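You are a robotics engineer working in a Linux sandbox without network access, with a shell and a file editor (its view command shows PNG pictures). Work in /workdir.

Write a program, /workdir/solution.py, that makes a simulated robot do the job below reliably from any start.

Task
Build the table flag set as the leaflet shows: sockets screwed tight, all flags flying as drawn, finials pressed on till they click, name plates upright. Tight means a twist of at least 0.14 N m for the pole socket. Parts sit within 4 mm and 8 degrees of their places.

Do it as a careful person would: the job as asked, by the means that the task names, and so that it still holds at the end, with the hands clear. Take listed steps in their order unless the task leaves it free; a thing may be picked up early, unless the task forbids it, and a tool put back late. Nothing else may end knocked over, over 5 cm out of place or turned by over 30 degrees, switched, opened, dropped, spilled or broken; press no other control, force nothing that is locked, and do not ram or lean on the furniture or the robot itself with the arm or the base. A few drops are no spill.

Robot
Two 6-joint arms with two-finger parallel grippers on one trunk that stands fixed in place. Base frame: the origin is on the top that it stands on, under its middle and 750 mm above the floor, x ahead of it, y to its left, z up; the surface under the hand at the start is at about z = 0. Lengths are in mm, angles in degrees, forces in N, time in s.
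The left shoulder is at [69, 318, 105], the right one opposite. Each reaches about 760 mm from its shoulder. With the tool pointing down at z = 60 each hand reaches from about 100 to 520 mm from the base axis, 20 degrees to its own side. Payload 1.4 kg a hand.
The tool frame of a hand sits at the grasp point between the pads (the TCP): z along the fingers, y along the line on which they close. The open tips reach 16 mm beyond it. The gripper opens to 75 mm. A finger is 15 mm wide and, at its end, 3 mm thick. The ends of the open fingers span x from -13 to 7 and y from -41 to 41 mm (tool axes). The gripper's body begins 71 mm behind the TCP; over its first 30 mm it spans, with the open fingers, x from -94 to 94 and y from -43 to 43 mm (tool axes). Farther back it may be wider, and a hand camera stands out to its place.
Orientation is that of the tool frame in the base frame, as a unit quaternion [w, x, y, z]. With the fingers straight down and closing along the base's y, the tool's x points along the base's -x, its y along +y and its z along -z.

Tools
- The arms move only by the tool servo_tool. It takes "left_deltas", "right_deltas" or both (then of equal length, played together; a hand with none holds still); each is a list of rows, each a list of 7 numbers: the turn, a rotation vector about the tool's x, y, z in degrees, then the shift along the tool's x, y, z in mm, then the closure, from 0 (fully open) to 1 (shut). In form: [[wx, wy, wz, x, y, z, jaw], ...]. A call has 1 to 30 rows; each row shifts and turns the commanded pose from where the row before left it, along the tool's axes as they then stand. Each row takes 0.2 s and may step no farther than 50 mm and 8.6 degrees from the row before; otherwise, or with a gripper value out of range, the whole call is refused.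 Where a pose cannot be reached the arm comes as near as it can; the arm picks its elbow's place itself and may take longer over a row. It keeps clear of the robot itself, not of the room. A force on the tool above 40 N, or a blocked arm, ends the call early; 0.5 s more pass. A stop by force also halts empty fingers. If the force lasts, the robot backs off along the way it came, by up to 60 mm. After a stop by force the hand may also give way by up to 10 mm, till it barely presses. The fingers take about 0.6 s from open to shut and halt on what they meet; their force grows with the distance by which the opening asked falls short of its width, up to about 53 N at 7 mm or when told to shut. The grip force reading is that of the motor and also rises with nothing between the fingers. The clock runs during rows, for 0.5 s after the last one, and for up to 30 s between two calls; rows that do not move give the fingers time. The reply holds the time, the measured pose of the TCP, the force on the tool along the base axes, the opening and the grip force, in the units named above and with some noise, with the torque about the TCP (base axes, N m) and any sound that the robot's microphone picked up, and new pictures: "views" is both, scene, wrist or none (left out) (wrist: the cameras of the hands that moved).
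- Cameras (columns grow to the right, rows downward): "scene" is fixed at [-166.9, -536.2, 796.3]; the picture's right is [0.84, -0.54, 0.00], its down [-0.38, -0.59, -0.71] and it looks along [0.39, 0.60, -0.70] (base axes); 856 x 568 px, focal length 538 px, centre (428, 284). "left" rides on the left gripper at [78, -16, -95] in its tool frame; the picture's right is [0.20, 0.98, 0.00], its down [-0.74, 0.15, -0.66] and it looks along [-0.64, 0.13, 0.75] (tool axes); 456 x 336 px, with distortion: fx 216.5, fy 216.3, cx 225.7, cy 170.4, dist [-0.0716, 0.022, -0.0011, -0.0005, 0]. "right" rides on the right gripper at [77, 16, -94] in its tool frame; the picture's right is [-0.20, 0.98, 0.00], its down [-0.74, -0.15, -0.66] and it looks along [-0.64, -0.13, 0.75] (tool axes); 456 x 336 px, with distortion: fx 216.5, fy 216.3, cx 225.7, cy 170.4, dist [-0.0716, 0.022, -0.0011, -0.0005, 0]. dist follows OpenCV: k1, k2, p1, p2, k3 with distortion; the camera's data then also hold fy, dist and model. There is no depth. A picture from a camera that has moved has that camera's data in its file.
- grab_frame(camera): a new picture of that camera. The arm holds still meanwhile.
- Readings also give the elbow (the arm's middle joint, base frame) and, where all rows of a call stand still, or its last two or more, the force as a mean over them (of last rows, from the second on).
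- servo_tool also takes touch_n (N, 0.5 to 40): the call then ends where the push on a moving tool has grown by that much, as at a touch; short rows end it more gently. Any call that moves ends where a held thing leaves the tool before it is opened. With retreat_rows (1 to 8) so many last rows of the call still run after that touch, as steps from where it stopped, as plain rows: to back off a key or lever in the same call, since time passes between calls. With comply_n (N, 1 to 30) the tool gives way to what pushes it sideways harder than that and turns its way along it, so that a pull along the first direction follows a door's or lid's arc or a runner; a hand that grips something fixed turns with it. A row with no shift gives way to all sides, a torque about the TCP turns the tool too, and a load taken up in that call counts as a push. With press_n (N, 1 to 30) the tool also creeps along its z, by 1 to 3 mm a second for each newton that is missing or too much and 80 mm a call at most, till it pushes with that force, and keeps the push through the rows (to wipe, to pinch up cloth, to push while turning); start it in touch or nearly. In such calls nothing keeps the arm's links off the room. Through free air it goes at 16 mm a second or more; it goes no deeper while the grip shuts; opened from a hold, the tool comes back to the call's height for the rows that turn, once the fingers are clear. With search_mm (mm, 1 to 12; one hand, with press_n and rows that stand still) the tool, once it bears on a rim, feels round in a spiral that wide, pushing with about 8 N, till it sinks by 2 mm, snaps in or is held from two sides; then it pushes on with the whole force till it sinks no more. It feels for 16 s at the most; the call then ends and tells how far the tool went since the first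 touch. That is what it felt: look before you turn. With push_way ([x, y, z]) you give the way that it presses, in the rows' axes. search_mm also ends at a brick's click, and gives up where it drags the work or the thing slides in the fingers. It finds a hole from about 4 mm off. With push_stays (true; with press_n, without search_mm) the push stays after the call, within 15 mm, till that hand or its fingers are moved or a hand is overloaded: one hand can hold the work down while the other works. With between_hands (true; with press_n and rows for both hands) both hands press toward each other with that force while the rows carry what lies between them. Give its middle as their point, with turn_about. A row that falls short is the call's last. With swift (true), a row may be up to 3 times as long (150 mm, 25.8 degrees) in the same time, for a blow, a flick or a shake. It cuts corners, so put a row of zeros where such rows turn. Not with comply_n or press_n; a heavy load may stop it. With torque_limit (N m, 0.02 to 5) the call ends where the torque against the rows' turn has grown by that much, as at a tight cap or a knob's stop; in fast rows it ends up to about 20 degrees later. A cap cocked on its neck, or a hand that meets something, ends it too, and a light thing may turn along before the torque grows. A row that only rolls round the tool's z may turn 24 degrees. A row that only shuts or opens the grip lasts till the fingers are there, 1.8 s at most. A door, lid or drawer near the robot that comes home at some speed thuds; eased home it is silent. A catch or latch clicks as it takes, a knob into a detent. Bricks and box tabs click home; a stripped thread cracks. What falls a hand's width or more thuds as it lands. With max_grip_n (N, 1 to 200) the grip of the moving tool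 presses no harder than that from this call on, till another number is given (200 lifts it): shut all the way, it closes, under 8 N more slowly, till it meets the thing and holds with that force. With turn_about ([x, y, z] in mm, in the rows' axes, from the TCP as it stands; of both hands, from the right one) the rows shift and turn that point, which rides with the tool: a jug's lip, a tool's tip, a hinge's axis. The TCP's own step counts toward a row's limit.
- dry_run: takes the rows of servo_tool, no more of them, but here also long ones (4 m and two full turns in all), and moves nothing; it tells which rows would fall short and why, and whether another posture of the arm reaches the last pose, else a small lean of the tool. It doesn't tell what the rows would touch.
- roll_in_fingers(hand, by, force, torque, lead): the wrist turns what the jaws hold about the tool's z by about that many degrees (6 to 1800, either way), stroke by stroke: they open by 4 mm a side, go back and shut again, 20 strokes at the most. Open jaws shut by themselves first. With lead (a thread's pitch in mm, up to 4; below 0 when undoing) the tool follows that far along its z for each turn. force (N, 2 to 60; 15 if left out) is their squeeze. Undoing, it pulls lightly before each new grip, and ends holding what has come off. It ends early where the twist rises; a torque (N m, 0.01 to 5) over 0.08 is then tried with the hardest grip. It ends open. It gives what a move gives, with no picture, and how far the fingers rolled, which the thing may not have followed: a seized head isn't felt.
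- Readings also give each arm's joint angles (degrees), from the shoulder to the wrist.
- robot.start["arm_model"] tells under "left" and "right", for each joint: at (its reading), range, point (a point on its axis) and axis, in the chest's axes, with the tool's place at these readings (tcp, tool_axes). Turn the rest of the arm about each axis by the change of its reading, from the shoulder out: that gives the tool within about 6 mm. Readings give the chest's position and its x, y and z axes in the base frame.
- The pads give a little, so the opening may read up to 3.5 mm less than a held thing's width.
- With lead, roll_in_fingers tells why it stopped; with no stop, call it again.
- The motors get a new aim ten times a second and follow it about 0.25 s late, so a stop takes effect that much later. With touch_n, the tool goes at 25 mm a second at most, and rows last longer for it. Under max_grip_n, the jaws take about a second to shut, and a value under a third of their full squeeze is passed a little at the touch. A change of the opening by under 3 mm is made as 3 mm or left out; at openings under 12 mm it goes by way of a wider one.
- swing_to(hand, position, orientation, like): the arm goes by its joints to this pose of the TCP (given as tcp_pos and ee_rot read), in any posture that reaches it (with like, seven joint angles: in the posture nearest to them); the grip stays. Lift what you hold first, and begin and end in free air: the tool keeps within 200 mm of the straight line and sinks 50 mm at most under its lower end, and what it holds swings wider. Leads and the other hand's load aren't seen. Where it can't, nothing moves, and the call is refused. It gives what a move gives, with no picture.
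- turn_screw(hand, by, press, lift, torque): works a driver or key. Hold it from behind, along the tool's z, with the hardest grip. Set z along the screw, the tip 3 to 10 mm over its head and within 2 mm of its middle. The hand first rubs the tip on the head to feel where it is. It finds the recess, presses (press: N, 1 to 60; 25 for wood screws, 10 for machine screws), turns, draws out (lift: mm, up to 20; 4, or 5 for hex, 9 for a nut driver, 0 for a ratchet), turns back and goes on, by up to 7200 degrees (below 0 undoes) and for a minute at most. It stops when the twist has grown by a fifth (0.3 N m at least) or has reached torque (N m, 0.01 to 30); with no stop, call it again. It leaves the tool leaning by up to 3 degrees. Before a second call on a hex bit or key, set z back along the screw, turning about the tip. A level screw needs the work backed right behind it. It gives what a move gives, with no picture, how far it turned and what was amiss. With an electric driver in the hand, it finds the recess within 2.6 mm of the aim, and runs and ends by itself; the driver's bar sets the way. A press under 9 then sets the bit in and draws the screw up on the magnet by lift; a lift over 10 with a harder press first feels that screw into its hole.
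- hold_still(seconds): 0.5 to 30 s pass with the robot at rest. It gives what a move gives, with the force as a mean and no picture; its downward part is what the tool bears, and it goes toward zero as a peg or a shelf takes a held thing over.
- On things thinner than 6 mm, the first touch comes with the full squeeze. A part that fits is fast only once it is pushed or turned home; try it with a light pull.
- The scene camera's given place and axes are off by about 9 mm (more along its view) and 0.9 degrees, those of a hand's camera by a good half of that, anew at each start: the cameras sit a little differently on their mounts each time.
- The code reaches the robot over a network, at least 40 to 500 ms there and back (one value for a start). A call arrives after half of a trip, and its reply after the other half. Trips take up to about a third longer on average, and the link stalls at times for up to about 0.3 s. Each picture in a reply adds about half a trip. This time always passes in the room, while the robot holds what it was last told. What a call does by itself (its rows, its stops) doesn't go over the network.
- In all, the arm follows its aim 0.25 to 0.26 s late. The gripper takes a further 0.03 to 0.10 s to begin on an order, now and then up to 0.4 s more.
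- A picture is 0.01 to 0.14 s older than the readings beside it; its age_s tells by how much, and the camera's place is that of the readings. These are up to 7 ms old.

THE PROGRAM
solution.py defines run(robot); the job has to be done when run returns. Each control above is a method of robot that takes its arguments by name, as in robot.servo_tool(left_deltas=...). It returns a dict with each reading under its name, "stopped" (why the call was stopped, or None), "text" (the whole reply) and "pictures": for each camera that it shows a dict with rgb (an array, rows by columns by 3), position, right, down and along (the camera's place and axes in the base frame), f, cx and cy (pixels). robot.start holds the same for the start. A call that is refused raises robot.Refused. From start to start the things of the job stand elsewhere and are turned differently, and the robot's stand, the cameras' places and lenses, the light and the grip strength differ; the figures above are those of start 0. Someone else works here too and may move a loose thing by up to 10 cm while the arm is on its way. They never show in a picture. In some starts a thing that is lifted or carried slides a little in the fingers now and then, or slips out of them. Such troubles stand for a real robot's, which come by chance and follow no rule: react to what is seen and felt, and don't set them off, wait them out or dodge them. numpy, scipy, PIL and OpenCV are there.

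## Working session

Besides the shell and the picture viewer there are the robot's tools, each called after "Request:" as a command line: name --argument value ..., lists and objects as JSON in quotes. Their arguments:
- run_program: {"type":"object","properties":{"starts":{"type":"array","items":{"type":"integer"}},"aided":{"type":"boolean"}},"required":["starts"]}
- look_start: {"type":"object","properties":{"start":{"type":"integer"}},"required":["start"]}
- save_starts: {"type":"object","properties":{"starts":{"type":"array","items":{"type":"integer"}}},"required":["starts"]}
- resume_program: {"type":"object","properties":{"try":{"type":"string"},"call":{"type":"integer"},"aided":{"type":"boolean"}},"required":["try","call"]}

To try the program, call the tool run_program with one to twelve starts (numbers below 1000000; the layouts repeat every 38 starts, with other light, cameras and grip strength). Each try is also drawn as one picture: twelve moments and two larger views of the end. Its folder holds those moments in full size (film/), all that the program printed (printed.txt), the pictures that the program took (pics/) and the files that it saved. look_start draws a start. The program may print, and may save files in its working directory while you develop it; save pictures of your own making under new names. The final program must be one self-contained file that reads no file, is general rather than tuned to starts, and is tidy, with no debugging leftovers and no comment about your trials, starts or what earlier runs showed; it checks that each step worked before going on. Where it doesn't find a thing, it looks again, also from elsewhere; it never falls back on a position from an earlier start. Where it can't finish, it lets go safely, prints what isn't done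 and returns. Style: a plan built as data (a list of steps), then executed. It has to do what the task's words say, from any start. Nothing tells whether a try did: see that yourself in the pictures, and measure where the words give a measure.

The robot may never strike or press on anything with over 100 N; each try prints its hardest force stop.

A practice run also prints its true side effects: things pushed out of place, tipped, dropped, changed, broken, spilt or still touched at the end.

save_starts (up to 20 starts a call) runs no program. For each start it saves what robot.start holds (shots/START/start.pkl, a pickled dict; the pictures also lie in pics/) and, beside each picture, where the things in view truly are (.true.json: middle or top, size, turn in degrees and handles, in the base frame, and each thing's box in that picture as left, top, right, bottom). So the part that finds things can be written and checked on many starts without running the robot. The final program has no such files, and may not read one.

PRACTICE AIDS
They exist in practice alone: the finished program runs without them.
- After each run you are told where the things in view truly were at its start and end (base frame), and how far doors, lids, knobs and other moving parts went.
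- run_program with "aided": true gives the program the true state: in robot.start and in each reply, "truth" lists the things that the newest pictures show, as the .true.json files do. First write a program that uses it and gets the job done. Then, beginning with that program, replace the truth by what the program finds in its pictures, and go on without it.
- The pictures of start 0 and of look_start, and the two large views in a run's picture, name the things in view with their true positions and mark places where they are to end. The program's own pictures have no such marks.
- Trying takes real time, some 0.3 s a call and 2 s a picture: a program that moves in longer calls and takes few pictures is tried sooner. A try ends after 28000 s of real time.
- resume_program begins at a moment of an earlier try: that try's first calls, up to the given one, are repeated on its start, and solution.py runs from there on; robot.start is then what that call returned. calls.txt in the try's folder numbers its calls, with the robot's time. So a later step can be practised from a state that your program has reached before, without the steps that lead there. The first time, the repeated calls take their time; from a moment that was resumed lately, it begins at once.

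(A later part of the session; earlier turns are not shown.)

```bash
cd /workdir && for s in 56 60 74; do echo "=== $s"; grep -v "line up\|^== ck\|confirmed\|pick miss" runs/042_start$s/out.txt | sed -n '/## pull apart/,$p' | cut -c1-150 | head -48; done
```

```text
=== 56
## pull apart any flags that are stuck together 0
    German flag scores 0.70 0.92 (known 0.70 0.92), 2.9 mm from where it was, lean 2
    office flag scores 0.82 0.88 (known 0.74 0.88), 1.9 mm from where it was, lean 90
    German flag scores 0.75 0.90 (known 0.57 0.79), 1.9 mm from where it was, lean 1
    move: right cost 0.9 w 14.6 grasp at [ 1.    0.27 41.22] tilt 30 goal [0. 0. 0.] lean 0
    flag board seen 0.78 0.96 [-2.08 -0.77  0.82] [-0.22  0.13 -0.04]
    in hand: width 13.8 support 0.54 n 154 [-0.36 -0.74 -0.45 -0.42  0.93 -0.71] [0.19 0.17 0.78 0.18 0.32 0.09]
    flag board seen 0.68 0.80 [-1.44 -0.8   0.06] [-0.22  0.13 -0.17]
    move: right cost 0.1 w 14.6 grasp at [ 2.44 -0.03 39.43] tilt 29 goal [0. 0. 0.] lean 0
    tangle right German flag office flag True [-0.01 -0.95 -0.33] [-0.18  0.09  0.98]
    meet right 4.960699983396526 1.2 [56.73 -0.    9.09]
    in hand: width 13.8 support 0.48 n 146 [ 0.12  0.51  0.24  0.94 -0.5   0.71] [0.2  0.17 0.79 0.2  0.33 0.1 ]
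    offered 0.41 0.72 [-1.1  -2.7  -0.96  0.62  0.11 -0.25]
    tug 8 0.0 apart 7.3 [ 1.24 -0.71 -7.34 -1.57  1.12 -0.4 ] [ 1.9  2.1 -0.7] [-0.7 -3.8 -0.2] 13.5 0.8
    tug 8 16.0 apart 18.3 [ -4.17  -1.45 -20.95  -4.01  14.49   0.29] [ 1.9  2.1 -0.7] [-2.9 -3.1 -3.1] 13.5 0.8
    tug 8 -16.0 apart 1.8 [ 8.08 -2.34  0.99 -0.54 -8.89 -1.59] [ 1.9  2.1 -0.7] [-2.3 -4.7  0.2] 13.5 1.1
    tug 8 16.0 apart 20.0 [ -3.7   -1.22 -22.61  -4.28  13.48  -0.05] [ 1.9  2.1 -0.7] [-2.3 -2.3 -4.9] 13.5 0.8
    tug 8 -16.0 apart 4.0 [ 9.04 -2.25 -1.04 -1.16 -8.96 -1.83] [ 1.9  2.1 -0.7] [-1.9 -2.2 -2.8] 13.5 1.1
    tug 8 16.0 apart 21.4 [ -3.71  -0.95 -24.07  -4.35  13.06  -0.22] [ 1.9  2.1 -0.7] [-0.5 -6.  -1.4] 13.5 0.8
    tug 8 -16.0 apart 6.1 [10.08 -2.51 -2.84 -1.56 -9.08 -2.  ] [ 1.9  2.1 -0.7] [-1.6 -5.3 -1.3] 13.5 1.1
    tug 8 0.0 apart 18.2 [ -5.28  -1.12 -21.24  -3.44   1.4   -0.11] [1.6 4.6 1.6] [-1.5 -8.1  3. ] 13.2 0.8
    tug 16 0.0 apart 22.2 [  0.4   -3.59 -23.49  -4.73   2.34  -0.93] [4.4 7.3 3.5] [ -3.3 -16.2   3.9] 13.2 0.8
    tug 16 16.0 apart 30.8 [ -5.27  -4.47 -34.61  -6.54  14.98  -0.34] [4.4 7.3 3.5] [ -7.9  -5.4 -10.4] 13.2 0.8
    tug 16 -16.0 apart 23.0 [ 10.25  -6.88 -20.85  -5.26  -6.94  -1.9 ] [4.4 7.3 3.5] [-2.5 -9.5 -1.2] 13.2 2.7
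    tug 16 16.0 apart 32.6 [ -3.69  -4.04 -35.99  -6.99  14.14  -0.83] [4.4 7.3 3.5] [ -4.6  -4.2 -11.4] 13.2 0.8
    tug 16 -16.0 apart 25.5 [ 10.45  -5.98 -23.36  -5.81  -7.21  -2.09] [4.4 7.3 3.5] [ -1.9 -11.6   1.3] 13.2 2.4
    tug 16 16.0 apart 34.8 [ -4.74  -4.01 -38.68  -7.28  13.85  -0.8 ] [4.4 7.3 3.5] [ -2.4 -11.6  -1.1] 13.2 0.8
    tug 16 -16.0 apart 28.3 [ 11.82  -5.66 -25.83  -6.26  -7.62  -2.27] [4.4 7.3 3.5] [-3.7 -6.8 -4.9] 13.2 2.2
    tug 16 0.0 apart 37.1 [ -9.    -1.69 -42.63  -7.71   2.84   1.19] [3.7 9.5 2.6] [ -2.9 -12.7   0.3] 13.2 0.8
    tug 23 0.0 apart 38.6 [ -2.87  -4.03 -42.07  -8.57   3.05  -0.02] [ 3.7 12.9  3.8] [ -3.2 -15.4   0.1] 13.2 0.8
    in hand: width 1.1 support 0.80 n 133 [ 0.43  0.5   0.42 -0.52 -0.63  1.72] [0.59 0.15 0.52 0.19 0.5  0.17]
TROUBLE at call 132 ['stops so far: 1, the hardest at 40 N', 'stopped in row 16 (right hand): the force on the tool passed its limit at 40 N (the read
pull apart any flags that are stuck together: the right arm was stopped: stopped in row 16 (right hand): the force on the tool passed its limit at 40 
the office flag has slid in the fingers (0.59)
    in hand: width 0.8 support 0.83 n 139 [ 1.61  0.18  2.34  0.33 10.3  -2.19] [0.6  0.17 0.45 0.21 0.38 0.19]
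    in hand: width 13.5 support 0.21 n 150 [-0.14  0.3  -0.19 -0.92  0.89 -0.46] [0.23 0.19 0.91 0.24 0.34 0.13]
## pull apart any flags that are stuck together 1
TROUBLE at call 138 ['stops so far: 2, the hardest at 40 N', 'stopped in row 18 (right hand): the arm was blocked; the commanded pose is now the measu
pull apart any flags that are stuck together: the right arm was stopped: stopped in row 18 (right hand): the arm was blocked; the commanded pose is no
the office flag has slid in the fingers (0.54)
    in hand: width 0.8 support 0.79 n 142 [ 0.24  0.04  1.04  0.18 12.61 -0.6 ] [0.51 0.16 0.51 0.19 0.38 0.18]
    in hand: width 13.2 support 0.26 n 162 [ -0.68  -0.01   0.39   0.05   2.09 -15.45] [0.23 0.21 0.95 0.27 0.31 0.11]
TROUBLE at call 144 ['stops so far: 3, the hardest at 40 N', 'stopped in row 19 (right hand): the arm was blocked; the commanded pose is now the measu
put the part down: the right arm was stopped: stopped in row 19 (right hand): the arm was blocked; the commanded pose is now the measured one
TROUBLE at call 146 ['stops so far: 4, the hardest at 40 N', 'stopped in row 7 (left hand): the force on the tool passed its limit at 40 N (the readin
put the part down: the left arm was stopped: stopped in row 7 (left hand): the force on the tool passed its limit at 40 N (the readings are from after
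## pull apart any flags that are stuck together 2
    in hand: width 0.8 support 0.71 n 148 [ 0.04 -0.04  0.42 -0.84  3.29  1.  ] [0.36 0.16 0.6  0.18 0.46 0.18]
=== 60
## pull apart any flags that are stuck together 0
    German flag scores 0.82 0.88 (known 0.73 0.88), 1.0 mm from where it was, lean 91
    Chinese flag scores 0.82 0.91 (known 0.72 0.91), 0.6 mm from where it was, lean 90
    Chinese flag scores 0.71 0.86 (known 0.61 0.86), 1.0 mm from where it was, lean 89
    move: right cost 12.2 w 14.6 grasp at [-4.33 13.34 23.33] tilt 70 goal [0. 0. 0.] lean 0
    flag board seen 0.21 0.98 [ 0.28 -0.04 -0.06] [-0.29 -0.04 -0.23]
the Chinese flag has slid in the fingers (0.60)
    in hand: width 13.3 support 0.86 n 121 [-3.03 -0.38 -2.61 -0.95  5.66 -2.35] [0.29 0.15 0.33 0.16 0.17 0.14]
    flag board seen 0.09 0.81 [-0.1  -0.24 -0.4 ] [-0.28 -0.04 -0.17]
    move: right cost 6.5 w 14.6 grasp at [-6.02 15.44 26.93] tilt 64 goal [0. 0. 0.] lean 0
    tangle right Chinese flag German flag False [-0.53 -0.02 -0.85] [ 0.01 -0.93  0.38]
    meet right 4.519408648305816 1.2 [73.09  0.   39.27]
    in hand: width 13.1 support 0.86 n 121 [-0.22 -0.1  -0.19 -0.02  0.04 -0.06] [0.26 0.14 0.35 0.17 0.17 0.13]
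    offered 0.30 0.47 [ 0.66  1.07 -0.57 -0.57  0.35 -1.12]
TROUBLE at call 101 []
pull apart any flags that are stuck together: the German flag is not where the right hand holds it out
the Chinese flag has slid in the fingers (0.29)
    in hand: width 14.0 support 0.54 n 128 [-2.55 -0.64 -5.29  1.44 11.44  0.61] [0.38 0.16 0.62 0.22 0.23 0.14]
## pull apart any flags that are stuck together 1
TROUBLE at call 103 ['heard: thud', 'stopped in row 8 (right hand): the held thing left the tool; the commanded pose is now the measured one']
pull apart any flags that are stuck together: the left arm was stopped: stopped in row 8 (right hand): the held thing left the tool; the commanded pos
TROUBLE at call 104 []
back off: the Chinese flag is not between the fingers
## pull apart any flags that are stuck together 2
    office flag scores 0.66 0.72 (known 0.66 0.72), 1.8 mm from where it was, lean 1
    German flag scores 0.07 0.46 (known 0.05 0.21), 269.8 mm from where it was, lean 100
the German flag is not where it was
    German flag scores 0.70 0.76 (known 0.70 0.76), 3.1 mm from where it was, lean 109
    Chinese flag scores 0.70 0.83 (known 0.04 0.18), 52.0 mm from where it was, lean 94
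    Chinese flag scores 0.68 0.81 (known 0.04 0.19), 52.4 mm from where it was, lean 94
    German flag scores 0.78 0.94 (known 0.78 0.94), 0.8 mm from where it was, lean 109
    move: right cost 11.9 w 14.6 grasp at [-6.47  6.47 20.81] tilt 110 goal [0. 0. 0.] lean 0
the German flag has slid in the fingers (0.27)
    in hand: width 14.6 support 0.54 n 141 [-4.46  0.08  5.9   0.92  5.04 -0.2 ] [0.43 0.15 0.17 0.22 0.3  0.15]
    move: right cost 6.5 w 14.6 grasp at [-8.96  9.14 17.9 ] tilt 105 goal [0. 0. 0.] lean 0
    tangle right German flag Chinese flag True [-1.  0.  0.] [ 0.82 -0.28  0.5 ]
    meet right -1.270356971607266 14.6 [-3.33  0.   40.15]
    in hand: width 14.6 support 0.75 n 135 [ 0.7  -0.12  0.55 -0.17 -3.66 -4.96] [0.38 0.16 0.19 0.23 0.23 0.12]
    offered 0.58 0.79 [ 0.3   5.08 -4.22 -1.02 -3.65 -4.62]
    tug 8 0.0 apart 2.6 [-2.57  0.96 -1.23  0.07 -0.31 -0.52] [-2.1  2.4  0.4] [ 3.5 -7.1 -0.2] 13.9 14.0
    tug 8 16.0 apart 3.0 [-2.99 -1.78 -5.85  0.11 15.95 -1.01] [-2.1  2.4  0.4] [ 6.1 -7.5  1. ] 13.9 14.0
    tug 8 -16.0 apart 3.5 [ -3.46   6.54   5.02   1.9  -16.86   0.5 ] [-2.1  2.4  0.4] [-0.7 -4.  -7.7] 13.9 13.9
    tug 8 16.0 apart 3.7 [-3.72 -0.67 -8.37 -0.06 16.38 -0.81] [-2.1  2.4  0.4] [ 7.7 -4.2  3.9] 13.9 14.0
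    tug 8 -16.0 apart 2.9 [ -2.94  10.38   1.63   1.77 -16.03   1.22] [-2.1  2.4  0.4] [ 0.4 -6.9 -6.6] 13.9 13.8
    tug 8 16.0 apart 4.2 [ -4.24   6.19 -12.24  -0.45  16.78   0.39] [-2.1  2.4  0.4] [ 5.3 -6.7  1.3] 13.9 14.0
    tug 8 -16.0 apart 2.4 [ -2.38  15.62  -2.04   1.46 -15.68   2.3 ] [-2.1  2.4  0.4] [-1.3 -5.7 -6.8] 13.9 13.7
    tug 8 0.0 apart 1.7 [-1.74 13.34 -0.23  0.95 -1.29  0.84] [-4.3  6.   1.5] [  6.  -10.    0.4] 13.9 13.8
    tug 16 0.0 apart 6.1 [-6.15 14.67 -7.35  0.14 -3.68  0.63] [-7.4  9.1  3.8] [ 10.  -13.9  -3.6] 13.9 13.8
=== 74
## pull apart any flags that are stuck together 0
    Chinese flag scores 0.76 0.82 (known 0.67 0.81), 0.8 mm from where it was, lean 89
    German flag scores 0.82 0.93 (known 0.82 0.93), 1.4 mm from where it was, lean 91
    office flag scores 0.81 0.84 (known 0.63 0.85), 1.0 mm from where it was, lean 89
    Chinese flag scores 0.79 0.86 (known 0.70 0.86), 1.5 mm from where it was, lean 89
    move: right cost 11.4 w 14.6 grasp at [-4.2  12.93 29.37] tilt 90 goal [0. 0. 0.] lean 0
    flag board seen 0.19 0.96 [ 0.56  1.61 -0.41] [-0.46  0.08 -0.13]
TROUBLE at call 140 []
pull apart any flags that are stuck together: the fingers missed the Chinese flag and shut to 17 mm
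## pull apart any flags that are stuck together 1
    Chinese flag scores 0.69 0.75 (known 0.59 0.75), 1.1 mm from where it was, lean 88
    German flag scores 0.50 0.83 (known 0.50 0.83), 1.2 mm from where it was, lean 90
    German flag scores 0.58 0.85 (known 0.58 0.85), 1.0 mm from where it was, lean 91
    office flag scores 0.89 0.90 (known 0.71 0.90), 0.8 mm from where it was, lean 88
    office flag scores 0.86 0.84 (known 0.66 0.81), 0.5 mm from where it was, lean 89
    move: right cost 11.9 w 14.6 grasp at [-5.09 12.59 46.5 ] tilt 70 goal [0. 0. 0.] lean 0
    flag board seen 0.09 0.84 [ 0.59 -0.46 -0.63] [-0.45  0.02  0.08]
    in hand: width 13.4 support 0.55 n 199 [ 1.17 -0.05 -0.75  0.09  0.14 -2.81] [0.44 0.11 0.08 0.21 0.45 0.25]
    flag board seen 0.09 0.90 [ 0.48 -0.62 -0.74] [-0.48 -0.02  0.13]
    move: right cost 3.6 w 14.6 grasp at [-6.44 14.06 44.54] tilt 69 goal [0. 0. 0.] lean 0
    tangle right office flag German flag False [-0.2  -0.02  0.98] [0.83 0.31 0.46]
    meet right 4.196478859179161 1.2 [77.11  0.   54.28]
    in hand: width 13.4 support 0.50 n 209 [-0.19 -0.03  0.01  0.    0.35 -0.13] [0.44 0.12 0.08 0.19 0.4  0.24]
    offered 0.05 0.29 [-2.83  1.03  2.39  1.52 -0.47  0.55]
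TROUBLE at call 185 []
pull apart any flags that are stuck together: the German flag is not where the right hand holds it out
    in hand: width 13.4 support 0.49 n 207 [-0.05  0.13  0.05 -0.23 -0.49 -0.15] [0.48 0.12 0.08 0.2  0.42 0.25]
    in hand: width 13.4 support 0.51 n 207 [ 0.71 -0.35 -0.09  0.24  0.75  0.7 ] [0.42 0.11 0.08 0.17 0.37 0.23]
    set down miss [-0.3   0.54  0.96  0.47  0.02  0.13]
## pull apart any flags that are stuck together 2
    Chinese flag scores 0.77 0.88 (known 0.41 0.44), 14.3 mm from where it was, lean 81
    Chinese flag scores 0.77 0.85 (known 0.39 0.32), 14.5 mm from where it was, lean 81
    German flag scores 0.77 0.86 (known 0.77 0.86), 9.6 mm from where it was, lean 84
    German flag scores 0.78 0.88 (known 0.78 0.88), 9.8 mm from where it was, lean 84
    office flag scores 0.80 0.70 (known 0.65 0.71), 8.6 mm from where it was, lean 95
    office flag scores 0.74 0.60 (known 0.61 0.60), 9.1 mm from where it was, lean 95
    office flag scores 0.75 0.64 (known 0.56 0.57), 9.6 mm from where it was, lean 95
    Chinese flag scores 0.78 0.86 (known 0.78 0.86), 0.4 mm from where it was, lean 80
    move: left cost 8.1 w 14.6 grasp at [-4.98 12.33 35.29] tilt 70 goal [0. 0. 0.] lean 0
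the Chinese flag has slid in the fingers (0.33)
    in hand: width 13.2 support 0.76 n 120 [-5.95 -0.02 -1.44 -0.65 -8.37  4.14] [0.31 0.09 0.32 0.18 0.27 0.18]
    move: left cost 3.8 w 14.6 grasp at [-5.39 16.77 34.77] tilt 79 goal [0. 0. 0.] lean 0
    tangle left Chinese flag German flag False [ 0.81 -0.02 -0.58] [-0.82 -0.48  0.32]
    meet left 7.635568828483063 1.2 [86.08 -0.   48.  ]
    in hand: width 13.2 support 0.79 n 119 [-0.37  0.07 -0.35 -0.    0.13 -0.01] [0.33 0.09 0.27 0.16 0.27 0.18]
    offered 0.07 0.50 [-1.13  1.87 -1.21 -2.57  1.27 -0.17]
    in hand: width 0.7 support 0.31 n 149 [-0.29 -0.11 -0.52  0.18  0.23 -0.6 ] [0.86 0.14 0.22 0.23 0.22 0.1 ]
    tangle right German flag Chinese flag True [-0.98 -0.    0.17] [-0.27 -0.02  0.96]
```

```bash
cd /workdir && for s in 60 74; do echo "=== $s"; grep -v "line up\|^== ck\|confirmed\|pick miss\|in hand\|board seen\| scores " runs/042_start$s/out.txt | sed -n '/## pull apart/,$p' | cut -c1-130 | awk '/tug/{n++; if (n%8!=0 && n%8!=1) next} {print}' | tail -n +18 | head -42; done; cat t85.py; ls runs/042_start56/ runs/042_start56/film
```

```text
=== 60
    move: right cost 11.9 w 14.6 grasp at [-6.47  6.47 20.81] tilt 110 goal [0. 0. 0.] lean 0
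the German flag has slid in the fingers (0.27)
    move: right cost 6.5 w 14.6 grasp at [-8.96  9.14 17.9 ] tilt 105 goal [0. 0. 0.] lean 0
    tangle right German flag Chinese flag True [-1.  0.  0.] [ 0.82 -0.28  0.5 ]
    meet right -1.270356971607266 14.6 [-3.33  0.   40.15]
    offered 0.58 0.79 [ 0.3   5.08 -4.22 -1.02 -3.65 -4.62]
    tug 8 0.0 apart 2.6 [-2.57  0.96 -1.23  0.07 -0.31 -0.52] [-2.1  2.4  0.4] [ 3.5 -7.1 -0.2] 13.9 14.0
    tug 8 0.0 apart 1.7 [-1.74 13.34 -0.23  0.95 -1.29  0.84] [-4.3  6.   1.5] [  6.  -10.    0.4] 13.9 13.8
    tug 16 0.0 apart 6.1 [-6.15 14.67 -7.35  0.14 -3.68  0.63] [-7.4  9.1  3.8] [ 10.  -13.9  -3.6] 13.9 13.8
    tug 16 0.0 apart 10.7 [-10.65  12.97  -1.24  -0.38  -2.74  -0.86] [-5.5  8.5  3. ] [ 10.2 -11.3   1.9] 13.9 13.7
    tug 23 0.0 apart 15.5 [-15.49  15.37  -7.93  -0.58  -4.95  -1.61] [-7.8  9.8  5. ] [ 11.8 -15.   -2.4] 13.9 13.7
TROUBLE at call 215 []
pull apart any flags that are stuck together: the left arm was stopped: stopped in row 5 (left hand): the held thing left the tool
the German flag has slid in the fingers (0.25)
## pull apart any flags that are stuck together 3
    set down miss [-3.69 -0.18  2.37 -0.06  0.16  0.33]
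    move: right cost 8.7 w 14.6 grasp at [-4.98 12.32 27.02] tilt 100 goal [0. 0. 0.] lean 0
    move: right cost 3.0 w 14.6 grasp at [-6.21 14.78 26.68] tilt 97 goal [0. 0. 0.] lean 0
    tangle right Chinese flag German flag False [-0.25 -0.   -0.97] [-0.11  0.91  0.41]
    meet right 3.5888811556613285 1.2 [71.09  0.    9.36]
    offered 0.41 0.59 [ 1.53  0.35  0.65 -2.16  2.65  0.93]
    tangle left German flag Chinese flag True [-1.  0.  0.] [ 0.24 -0.01  0.97]
    meet left -0.5143955636242656 14.6 [-3.46  2.   32.49]
    offered 0.58 0.78 [-2.72  3.95  0.37 -0.88 -2.24 -1.34]
    tug 8 16.0 apart 15.2 [-15.22 -12.26   2.96   2.97  13.38  -3.98] [-1.5 -2.6  0.3] [-8.3  6.6 -2.7] 0.8 13.8
    tug 8 -16.0 apart 8.8 [ -8.79   2.64  10.62  -4.91 -15.56  -0.  ] [-1.5 -2.6  0.3] [ 5.6 -0.2  1.9] 0.8 13.5
    tug 16 16.0 apart 28.2 [-28.2  -13.19   5.05  -0.28  11.23  -6.71] [-3.4 -6.9 -0.1] [-3.1  8.7  0.6] 0.7 13.8
    tug 16 -16.0 apart 23.2 [-23.2    1.6   16.93  -8.79 -18.74  -2.25] [-3.4 -6.9 -0.1] [6.5 2.6 3.2] 0.7 13.7
the Chinese flag has slid in the fingers (0.54)
TROUBLE at call 320 ['stopped in row 6 (right hand): the held thing left the tool; the commanded pose is now the measured one']
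pull apart any flags that are stuck together: the left arm was stopped: stopped in row 6 (right hand): the held thing left the too
the German flag has slid in the fingers (0.22)
TROUBLE at call 322 []
back off: the Chinese flag is not between the fingers
    held up left [-0.33  0.16  1.15  3.09 -0.26  0.26] [ 3.6 -0.1  4.4] 17
    set down miss [  7.45 -20.07  35.94  -8.84  -4.9   -3.21]
## pull apart any flags that are stuck together 4
the Chinese flag is not where it was
    move: right cost 14.3 w 14.6 grasp at [ -4.2  -12.93  18.63] tilt 90 goal [0. 0. 0.] lean 0
    move: right cost 7.3 w 14.6 grasp at [ -7.21 -13.55  19.4 ] tilt 88 goal [0. 0. 0.] lean 0
    tangle right German flag Chinese flag False [-0.94 -0.    0.34] [0.83 0.49 0.26]
    meet right -1.480732876659922 14.6 [-4.96  0.   34.07]
=== 74
    tangle left Chinese flag German flag False [ 0.81 -0.02 -0.58] [-0.82 -0.48  0.32]
    meet left 7.635568828483063 1.2 [86.08 -0.   48.  ]
    offered 0.07 0.50 [-1.13  1.87 -1.21 -2.57  1.27 -0.17]
    tangle right German flag Chinese flag True [-0.98 -0.    0.17] [-0.27 -0.02  0.96]
    meet right -0.8778423829285157 14.6 [-5.22  0.   20.96]
    offered 0.23 0.65 [-0.43  0.38  0.57  2.31 -0.71 -0.92]
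    tug 8 0.0 apart 3.0 [-3.05 -1.2  -0.09  0.52  1.31  0.58] [-0.8  6.5 -1.2] [ 2.  -8.3  2.1] 0.7 14.1
    tug 8 0.0 apart 7.6 [-6.06 -3.35  9.33  1.26  4.06  1.05] [ 0.   8.  -0.3] [ 0.2 -6.5 -5.7] 0.7 13.9
    tug 16 0.0 apart 6.7 [-7.37 -1.2  -3.38  1.43  2.34  0.47] [-0.6  9.4 -0.4] [  1.4 -11.5  -2.1] 0.7 13.9
    tug 16 0.0 apart 14.0 [-13.25  -3.16   5.75   1.66   6.66   1.81] [-1.  11.4 -0.1] [  6.  -11.2  -0.8] 0.7 14.1
    tug 23 0.0 apart 13.2 [-14.37  -0.1   -5.35   1.39   4.77   1.07] [-3.2 11.7 -3.4] [  3.1 -16.3  -3.2] 0.7 14.1
    tug 23 0.0 apart 24.5 [-23.36  -2.71   8.61   1.75  10.65   2.7 ] [ 0.  12.3  1.1] [  3.6 -13.4  -5.1] 0.7 14.1
    tug 29 0.0 apart 22.5 [-23.14   0.47  -1.91   1.47   8.78   2.07] [-0.3 16.9  1.6] [  3.3 -19.4  -2.1] 0.7 14.1
TROUBLE at call 328 []
pull apart any flags that are stuck together: the left arm was stopped: stopped in row 30 (left hand): the held thing left the too
## pull apart any flags that are stuck together 3
    set down miss [-0.34  3.74 12.42  3.45 -4.08  2.89]
    move: left cost 12.2 w 14.6 grasp at [-7.29 -9.33 24.8 ] tilt 110 goal [0. 0. 0.] lean 0
    move: left cost 4.5 w 14.6 grasp at [-7.64 -8.7  29.83] tilt 109 goal [0. 0. 0.] lean 0
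    tangle left German flag Chinese flag False [ 0.5  -0.    0.87] [-0.83 -0.26  0.5 ]
    meet left 4.90467046582086 1.2 [84.91 -0.   50.64]
    offered 0.22 0.29 [-0.73  1.15 -3.1  -5.78  1.16  0.27]
TROUBLE at call 390 []
pull apart any flags that are stuck together: the Chinese flag is not where the left hand holds it out
    set down miss [ 1.03 -3.1   6.95 -1.52  0.17  0.01]
## pull apart any flags that are stuck together 4
    move: left cost 10.9 w 14.6 grasp at [ -4.33 -13.32  32.9 ] tilt 80 goal [0. 0. 0.] lean 0
    move: left cost 4.3 w 14.6 grasp at [ -5.38 -14.83  33.68] tilt 82 goal [0. 0. 0.] lean 0
    tangle left office flag German flag False [-0.21 -0.    0.98] [-0.91  0.34  0.25]
    meet left 4.25632542314678 1.2 [74.34  0.   53.48]
    offered 0.45 0.67 [ 0.11 -0.12 -2.29 -0.2   0.9  -0.26]
    tangle right German flag Chinese flag True [-0.87  0.   -0.5 ] [0.85 0.04 0.52]
    meet right -0.7491486804045188 14.6 [-3.33  0.   31.85]
    offered 0.50 0.79 [-0.18 -1.38  1.28 -0.33  1.34  1.27]
    tug 8 16.0 apart 24.6 [-14.74   3.66 -23.73   2.8   20.41   0.7 ] [-3.8  3.9  1. ] [ 7.   5.3 -1.3] 0.7 14.1
    tug 8 -16.0 apart 10.8 [ -2.31  -1.14 -17.63   0.92 -10.64   0.02] [-3.8  3.9  1. ] [ 4.9 -7.1  0. ] 0.7 13.9
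the Chinese flag has slid in the fingers (0.42)
TROUBLE at call 494 ['stops so far: 1, the hardest at 43 N', 'stopped in row 8 (right hand): the force on the tool passed its limi
pull apart any flags that are stuck together: the right arm was stopped: stopped in row 8 (right hand): the force on the tool pass
the German flag has slid in the fingers (0.17)
## aborted
not done
from vv import *
ims=[]
for a in sys.argv[1:]:
    run,cs=a.split(':'); run=run if 'start' in run else '041_start'+run
    for c in cs.split(','):
        v=vload(run,int(c)); im=np.clip(v.rgb*v.gains*1.15,0,255).astype(np.uint8)[::-1,::-1,::-1].copy()
        cv2.putText(im,f'{run[-2:]} {c}',(3,12),0,.45,(255,255,0),1); ims.append(im)
cv2.imwrite('v/a.png',mont(ims,3))
runs/042_start56/:
calls.txt
ck_0063.pkl
ck_0134.pkl
ck_0146.pkl
ck_0160.pkl
ck_0280.pkl
ck_0292.pkl
film
film.png
log.pkl
out.txt
pics
printed.txt
solution.py
views

runs/042_start56/film:
00_0s.png
01_39s.png
02_66s.png
03_107s.png
04_137s.png
05_224s.png
06_283s.png
07_391s.png
08_481s.png
09_664s.png
10_778s.png
11_893s.png
```

```bash
cd /workdir && for s in 56 60 74; do echo $s $(ls runs/042_start$s/views | tr -d '.pkl' | sed 's/^0*//' | awk '$1>63' | tr '\n' ' '); done; cat tt.py | head -30
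```

```text
56 66 68 70 72 74 76 79 86 90 92 94 97 130 133 134 139 140 151 160 162 164 166 168 170 173 175 178 180 183 186 188 192 196 198 200 202 204 206 208 211 214 217 220 223 226 228 231 234 236 238 241 243 245 247 249 251 255 258 261 263 265 269 271 273 276 278 280 282 284 286 288 290 292 294 297
60 67 70 72 74 76 78 80 82 90 93 95 97 101 102 104 108 111 113 116 118 121 124 127 129 132 135 137 140 143 150 155 157 160 163 216 219 228 230 232 234 237 240 243 245 247 249 256 259 261 264 267 276 279 281 283 287 319 321 322 329 338 340 343 345 348 351 354 356 359 361 363 365 367 371 379 382 384 386 389 399 403 405 407 411 418 421 430 432 434 437 439 441 443 446 449 451 454 457 464 467 469 472 475 476 480
74 67 69 71 74 77 79 82 85 88 91 94 97 101 103 106 108 110 113 116 119 121 123 125 127 129 131 133 135 143 145 148 150 154 158 160 162 164 167 174 177 179 181 185 186 190 199 203 206 208 211 214 216 219 222 224 226 229 231 239 242 245 247 250 260 263 265 267 271 329 331 341 343 345 347 349 352 355 357 360 363 365 368 371 379 382 384 387 390 391 395 404 407 409 411 414 417 419 422 425 427 429 433 439 443 445 447 450 460 464 466 468 471 493 495 496
import pickle,glob
def truth_at(run,call):
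    T=pickle.load(open(f'/workdir/runs/{run}/views/{call:04d}.pkl','rb'))['truth'] or []
    if not isinstance(T,list): T=sum([v if isinstance(v,list) else v['things'] for v in T.values()],[])
    return T
def vcalls(run): return sorted(int(f[-8:-4]) for f in glob.glob(f'/workdir/runs/{run}/views/*.pkl'))
def track(run,name,lo,hi,near=None):
    last=None
    for c in vcalls(run):
        if lo<=c<=hi:
            s=sorted({(*map(int,t['centre']),int(t['yaw']),int(t['tilt'])) for t in truth_at(run,c) if name in t['name'] and 'yaw' in t and (near is None or abs(t['centre'][0]-near[0])+abs(t['centre'][1]-near[1])<near[2])})
            if s and s!=last: print(c,*s,end='; '); last=s
    print()
```

```bash
cd /workdir && python t85.py 042_start56:72,76,92,94,97,130,134,160,164
```

```text
(no output)
```

View /workdir/v/a.png

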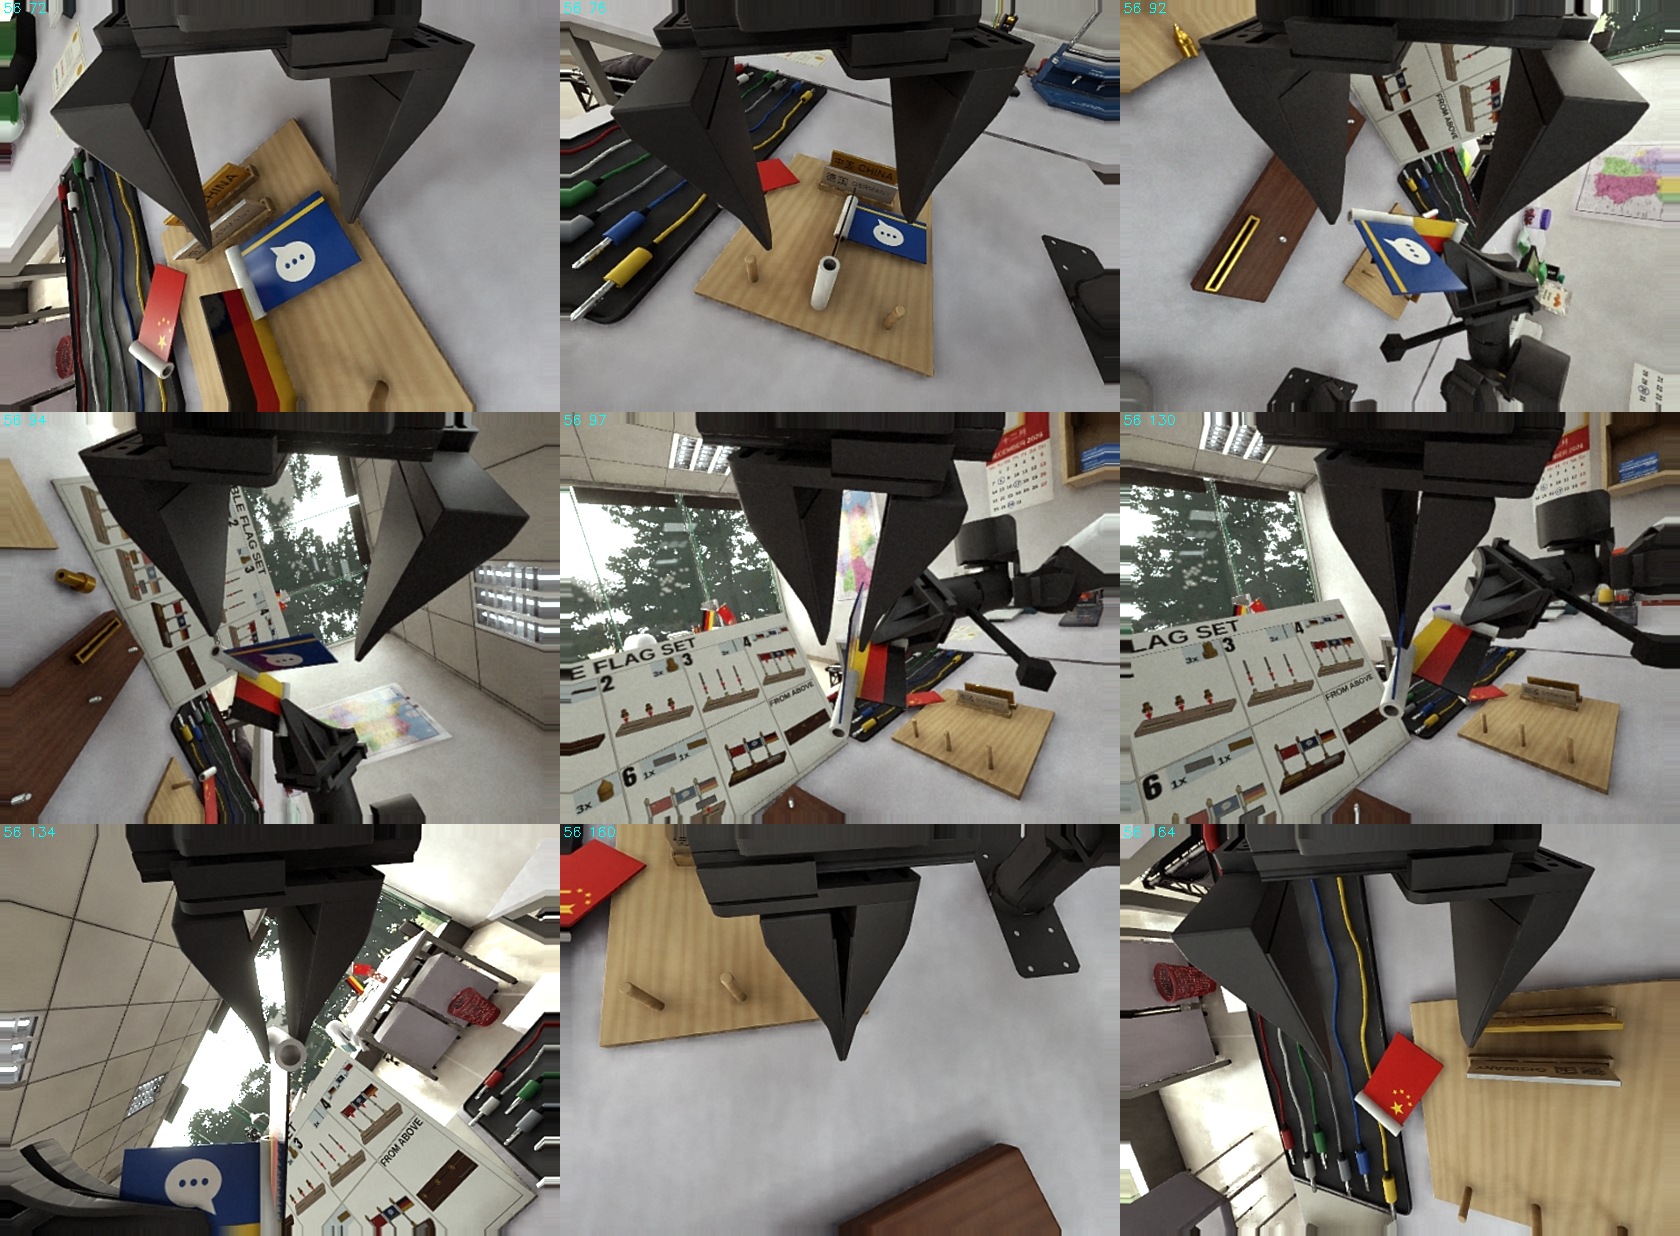

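```bash
cd /workdir && python - <<'E'
from tt import *
for run,rng in (('042_start56',(63,300)),('042_start60',(63,480)),('042_start74',(63,500))):
    print(run); last=None
    for c in vcalls(run):
        T={t['name'][:3]:t for t in truth_at(run,c) if 'flag' in t['name'] and 'yaw' in t and 'board' not in t['name']}
        if c<rng[0] or len(T)<2: continue
        import numpy as np
        s=' '.join(f"{a}-{b} {np.linalg.norm(np.subtract(T[a]['centre'],T[b]['centre'])):.0f}" for a in T for b in T if a<b and np.linalg.norm(np.subtract(T[a]['centre'],T[b]['centre']))<130)
        if s and s!=last: print(c,s,end='; '); last=s
    print()
print(truth_at('042_start56',130))
E
```

```text
042_start56
63 ger-off 70; 86 ger-off 71; 94 ger-off 70; 130 ger-off 71; 151 ger-off 74; 211 ger-off 75; 214 ger-off 74; 217 ger-off 75; 220 ger-off 74; 238 ger-off 75; 261 ger-off 74; 263 ger-off 75; 
042_start60
63 chi-ger 51 ger-off 102; 90 chi-ger 51 ger-off 99; 93 chi-ger 50; 101 chi-ger 51; 104 chi-ger 49; 216 chi-ger 50; 228 chi-ger 51; 256 chi-ger 50; 259 chi-ger 51; 279 chi-ger 50; 281 chi-ger 51; 319 chi-ger 57; 321 chi-ger 59; 329 chi-ger 58; 338 chi-ger 59; 382 chi-ger 58; 389 chi-ger 59; 399 chi-ger 58; 405 chi-ger 60; 407 chi-ger 59; 
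042_start74
63 chi-off 91 chi-ger 74 ger-off 42; 143 chi-off 92 chi-ger 74 ger-off 43; 177 chi-off 91 chi-ger 74 ger-off 43; 179 chi-off 91 chi-ger 74 ger-off 42; 239 chi-off 91 chi-ger 74 ger-off 41; 242 chi-off 91 chi-ger 73 ger-off 42; 245 chi-off 92 chi-ger 74 ger-off 42; 247 chi-off 91 chi-ger 74 ger-off 42; 263 chi-off 92 chi-ger 74 ger-off 43; 265 chi-off 92 chi-ger 74 ger-off 42; 271 chi-off 91 chi-ger 73 ger-off 43; 329 chi-off 99 chi-ger 81 ger-off 42; 331 chi-off 100 chi-ger 81 ger-off 43; 379 chi-off 99 chi-ger 81 ger-off 42; 382 chi-off 100 chi-ger 81 ger-off 42; 387 chi-off 100 chi-ger 80 ger-off 42; 390 chi-off 100 chi-ger 81 ger-off 42; 395 chi-off 100 chi-ger 81 ger-off 43; 404 chi-off 100 chi-ger 82 ger-off 42; 439 chi-off 101 chi-ger 82 ger-off 42; 443 chi-off 100 chi-ger 81 ger-off 42; 464 chi-off 101 chi-ger 81 ger-off 42; 466 chi-off 100 chi-ger 81 ger-off 42; 468 chi-off 101 chi-ger 81 ger-off 43; 471 chi-off 101 chi-ger 82 ger-off 43; 493 chi-off 100 chi-ger 81 ger-off 43; 495 chi-off 100 chi-ger 82 ger-off 43; 496 chi-off 100 chi-ger 81 ger-off 42; 
[{'name': 'flag set base', 'centre': [318.0, 9.0, 17.0], 'size': [330.0, 90.0, 33.0], 'yaw': -168.0, 'tilt': 0, 'foot_top_z': [0.0, 33.0]}, {'name': 'flag pole', 'centre': [288.0, 365.0, 87.0], 'size': [14.0, 14.0, 158.0], 'yaw': -90.0, 'tilt': 0, 'foot_top_z': [8.0, 166.0]}, {'name': 'chinese table flag', 'centre': [472.0, -322.0, 13.0], 'size': [98.0, 15.0, 60.0], 'yaw': -127.0, 'tilt': 88, 'foot_top_z': [1.0, 25.0]}, {'name': 'flag pole', 'centre': [348.0, 365.0, 87.0], 'size': [14.0, 14.0, 158.0], 'yaw': -90.0, 'tilt': 0, 'foot_top_z': [8.0, 166.0]}, {'name': 'office flag', 'centre': [317.0, 31.0, 254.0], 'size': [98.0, 15.0, 60.0], 'yaw': 167.0, 'tilt': 72, 'foot_top_z': [199.0, 310.0]}, {'name':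 'flag pole', 'centre': [408.0, 365.0, 87.0], 'size': [14.0, 14.0, 158.0], 'yaw': -90.0, 'tilt': 0, 'foot_top_z': [8.0, 166.0]}, {'name': 'german table flag', 'centre': [331.0, -30.0, 221.0], 'size': [98.0, 15.0, 60.0], 'yaw': 102.0, 'tilt': 113, 'foot_top_z': [193.0, 250.0]}, {'name': 'china name plate', 'centre': [348.0, -385.0, 25.0], 'size': [90.0, 4.0, 34.0], 'yaw': 0.0, 'tilt': 0, 'foot_top_z': [8.0, 42.0]}, {'name': 'germany name plate', 'centre': [348.0, -350.0, 25.0], 'size': [90.0, 4.0, 34.0], 'yaw': 0.0, 'tilt': 0, 'foot_top_z': [8.0, 42.0]}, {'name': 'pole socket', 'centre': [218.0, 254.0, 12.0], 'size': [28.0, 28.0, 38.0], 'yaw': 126.0, 'tilt': 101, 'foot_top_z': [-8.0, 33.0]}, {'name': 'finial', 'centre': [304.0, 331.0, 16.0], 'size': [17.0, 17.0, 28.0], 'yaw': 129.0, 'tilt': 86, 'foot_top_z': [5.0, 28.0]}, {'name': 'pole socket', 'centre': [437.0, 140.0, 14.0], 'size': [28.0, 28.0, 38.0], 'yaw': 64.0, 'tilt': 90, 'foot_top_z': [-4.0, 31.0]}, {'name': 'finial', 'centre': [350.0, 195.0, 16.0], 'size': [17.0, 17.0, 28.0], 'yaw': 178.0, 'tilt': 84, 'foot_top_z': [5.0, 28.0]}, {'name': 'pole socket', 'centre': [351.0, 251.0, 22.0], 'size': [28.0, 28.0, 38.0], 'yaw': -177.0, 'tilt': 90, 'foot_top_z': [4.0, 39.0]}, {'name': 'finial', 'centre': [269.0, 194.0, 16.0], 'size': [17.0, 17.0, 28.0], 'yaw': 56.0, 'tilt': 86, 'foot_top_z': [5.0, 28.0]}, {'name': 'yellow plug', 'centre': [503.0, -175.0, 12.0], 'size': [14.0, 14.0, 70.0], 'yaw': 88.0, 'tilt': 91, 'foot_top_z': [4.0, 19.0]}]
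```

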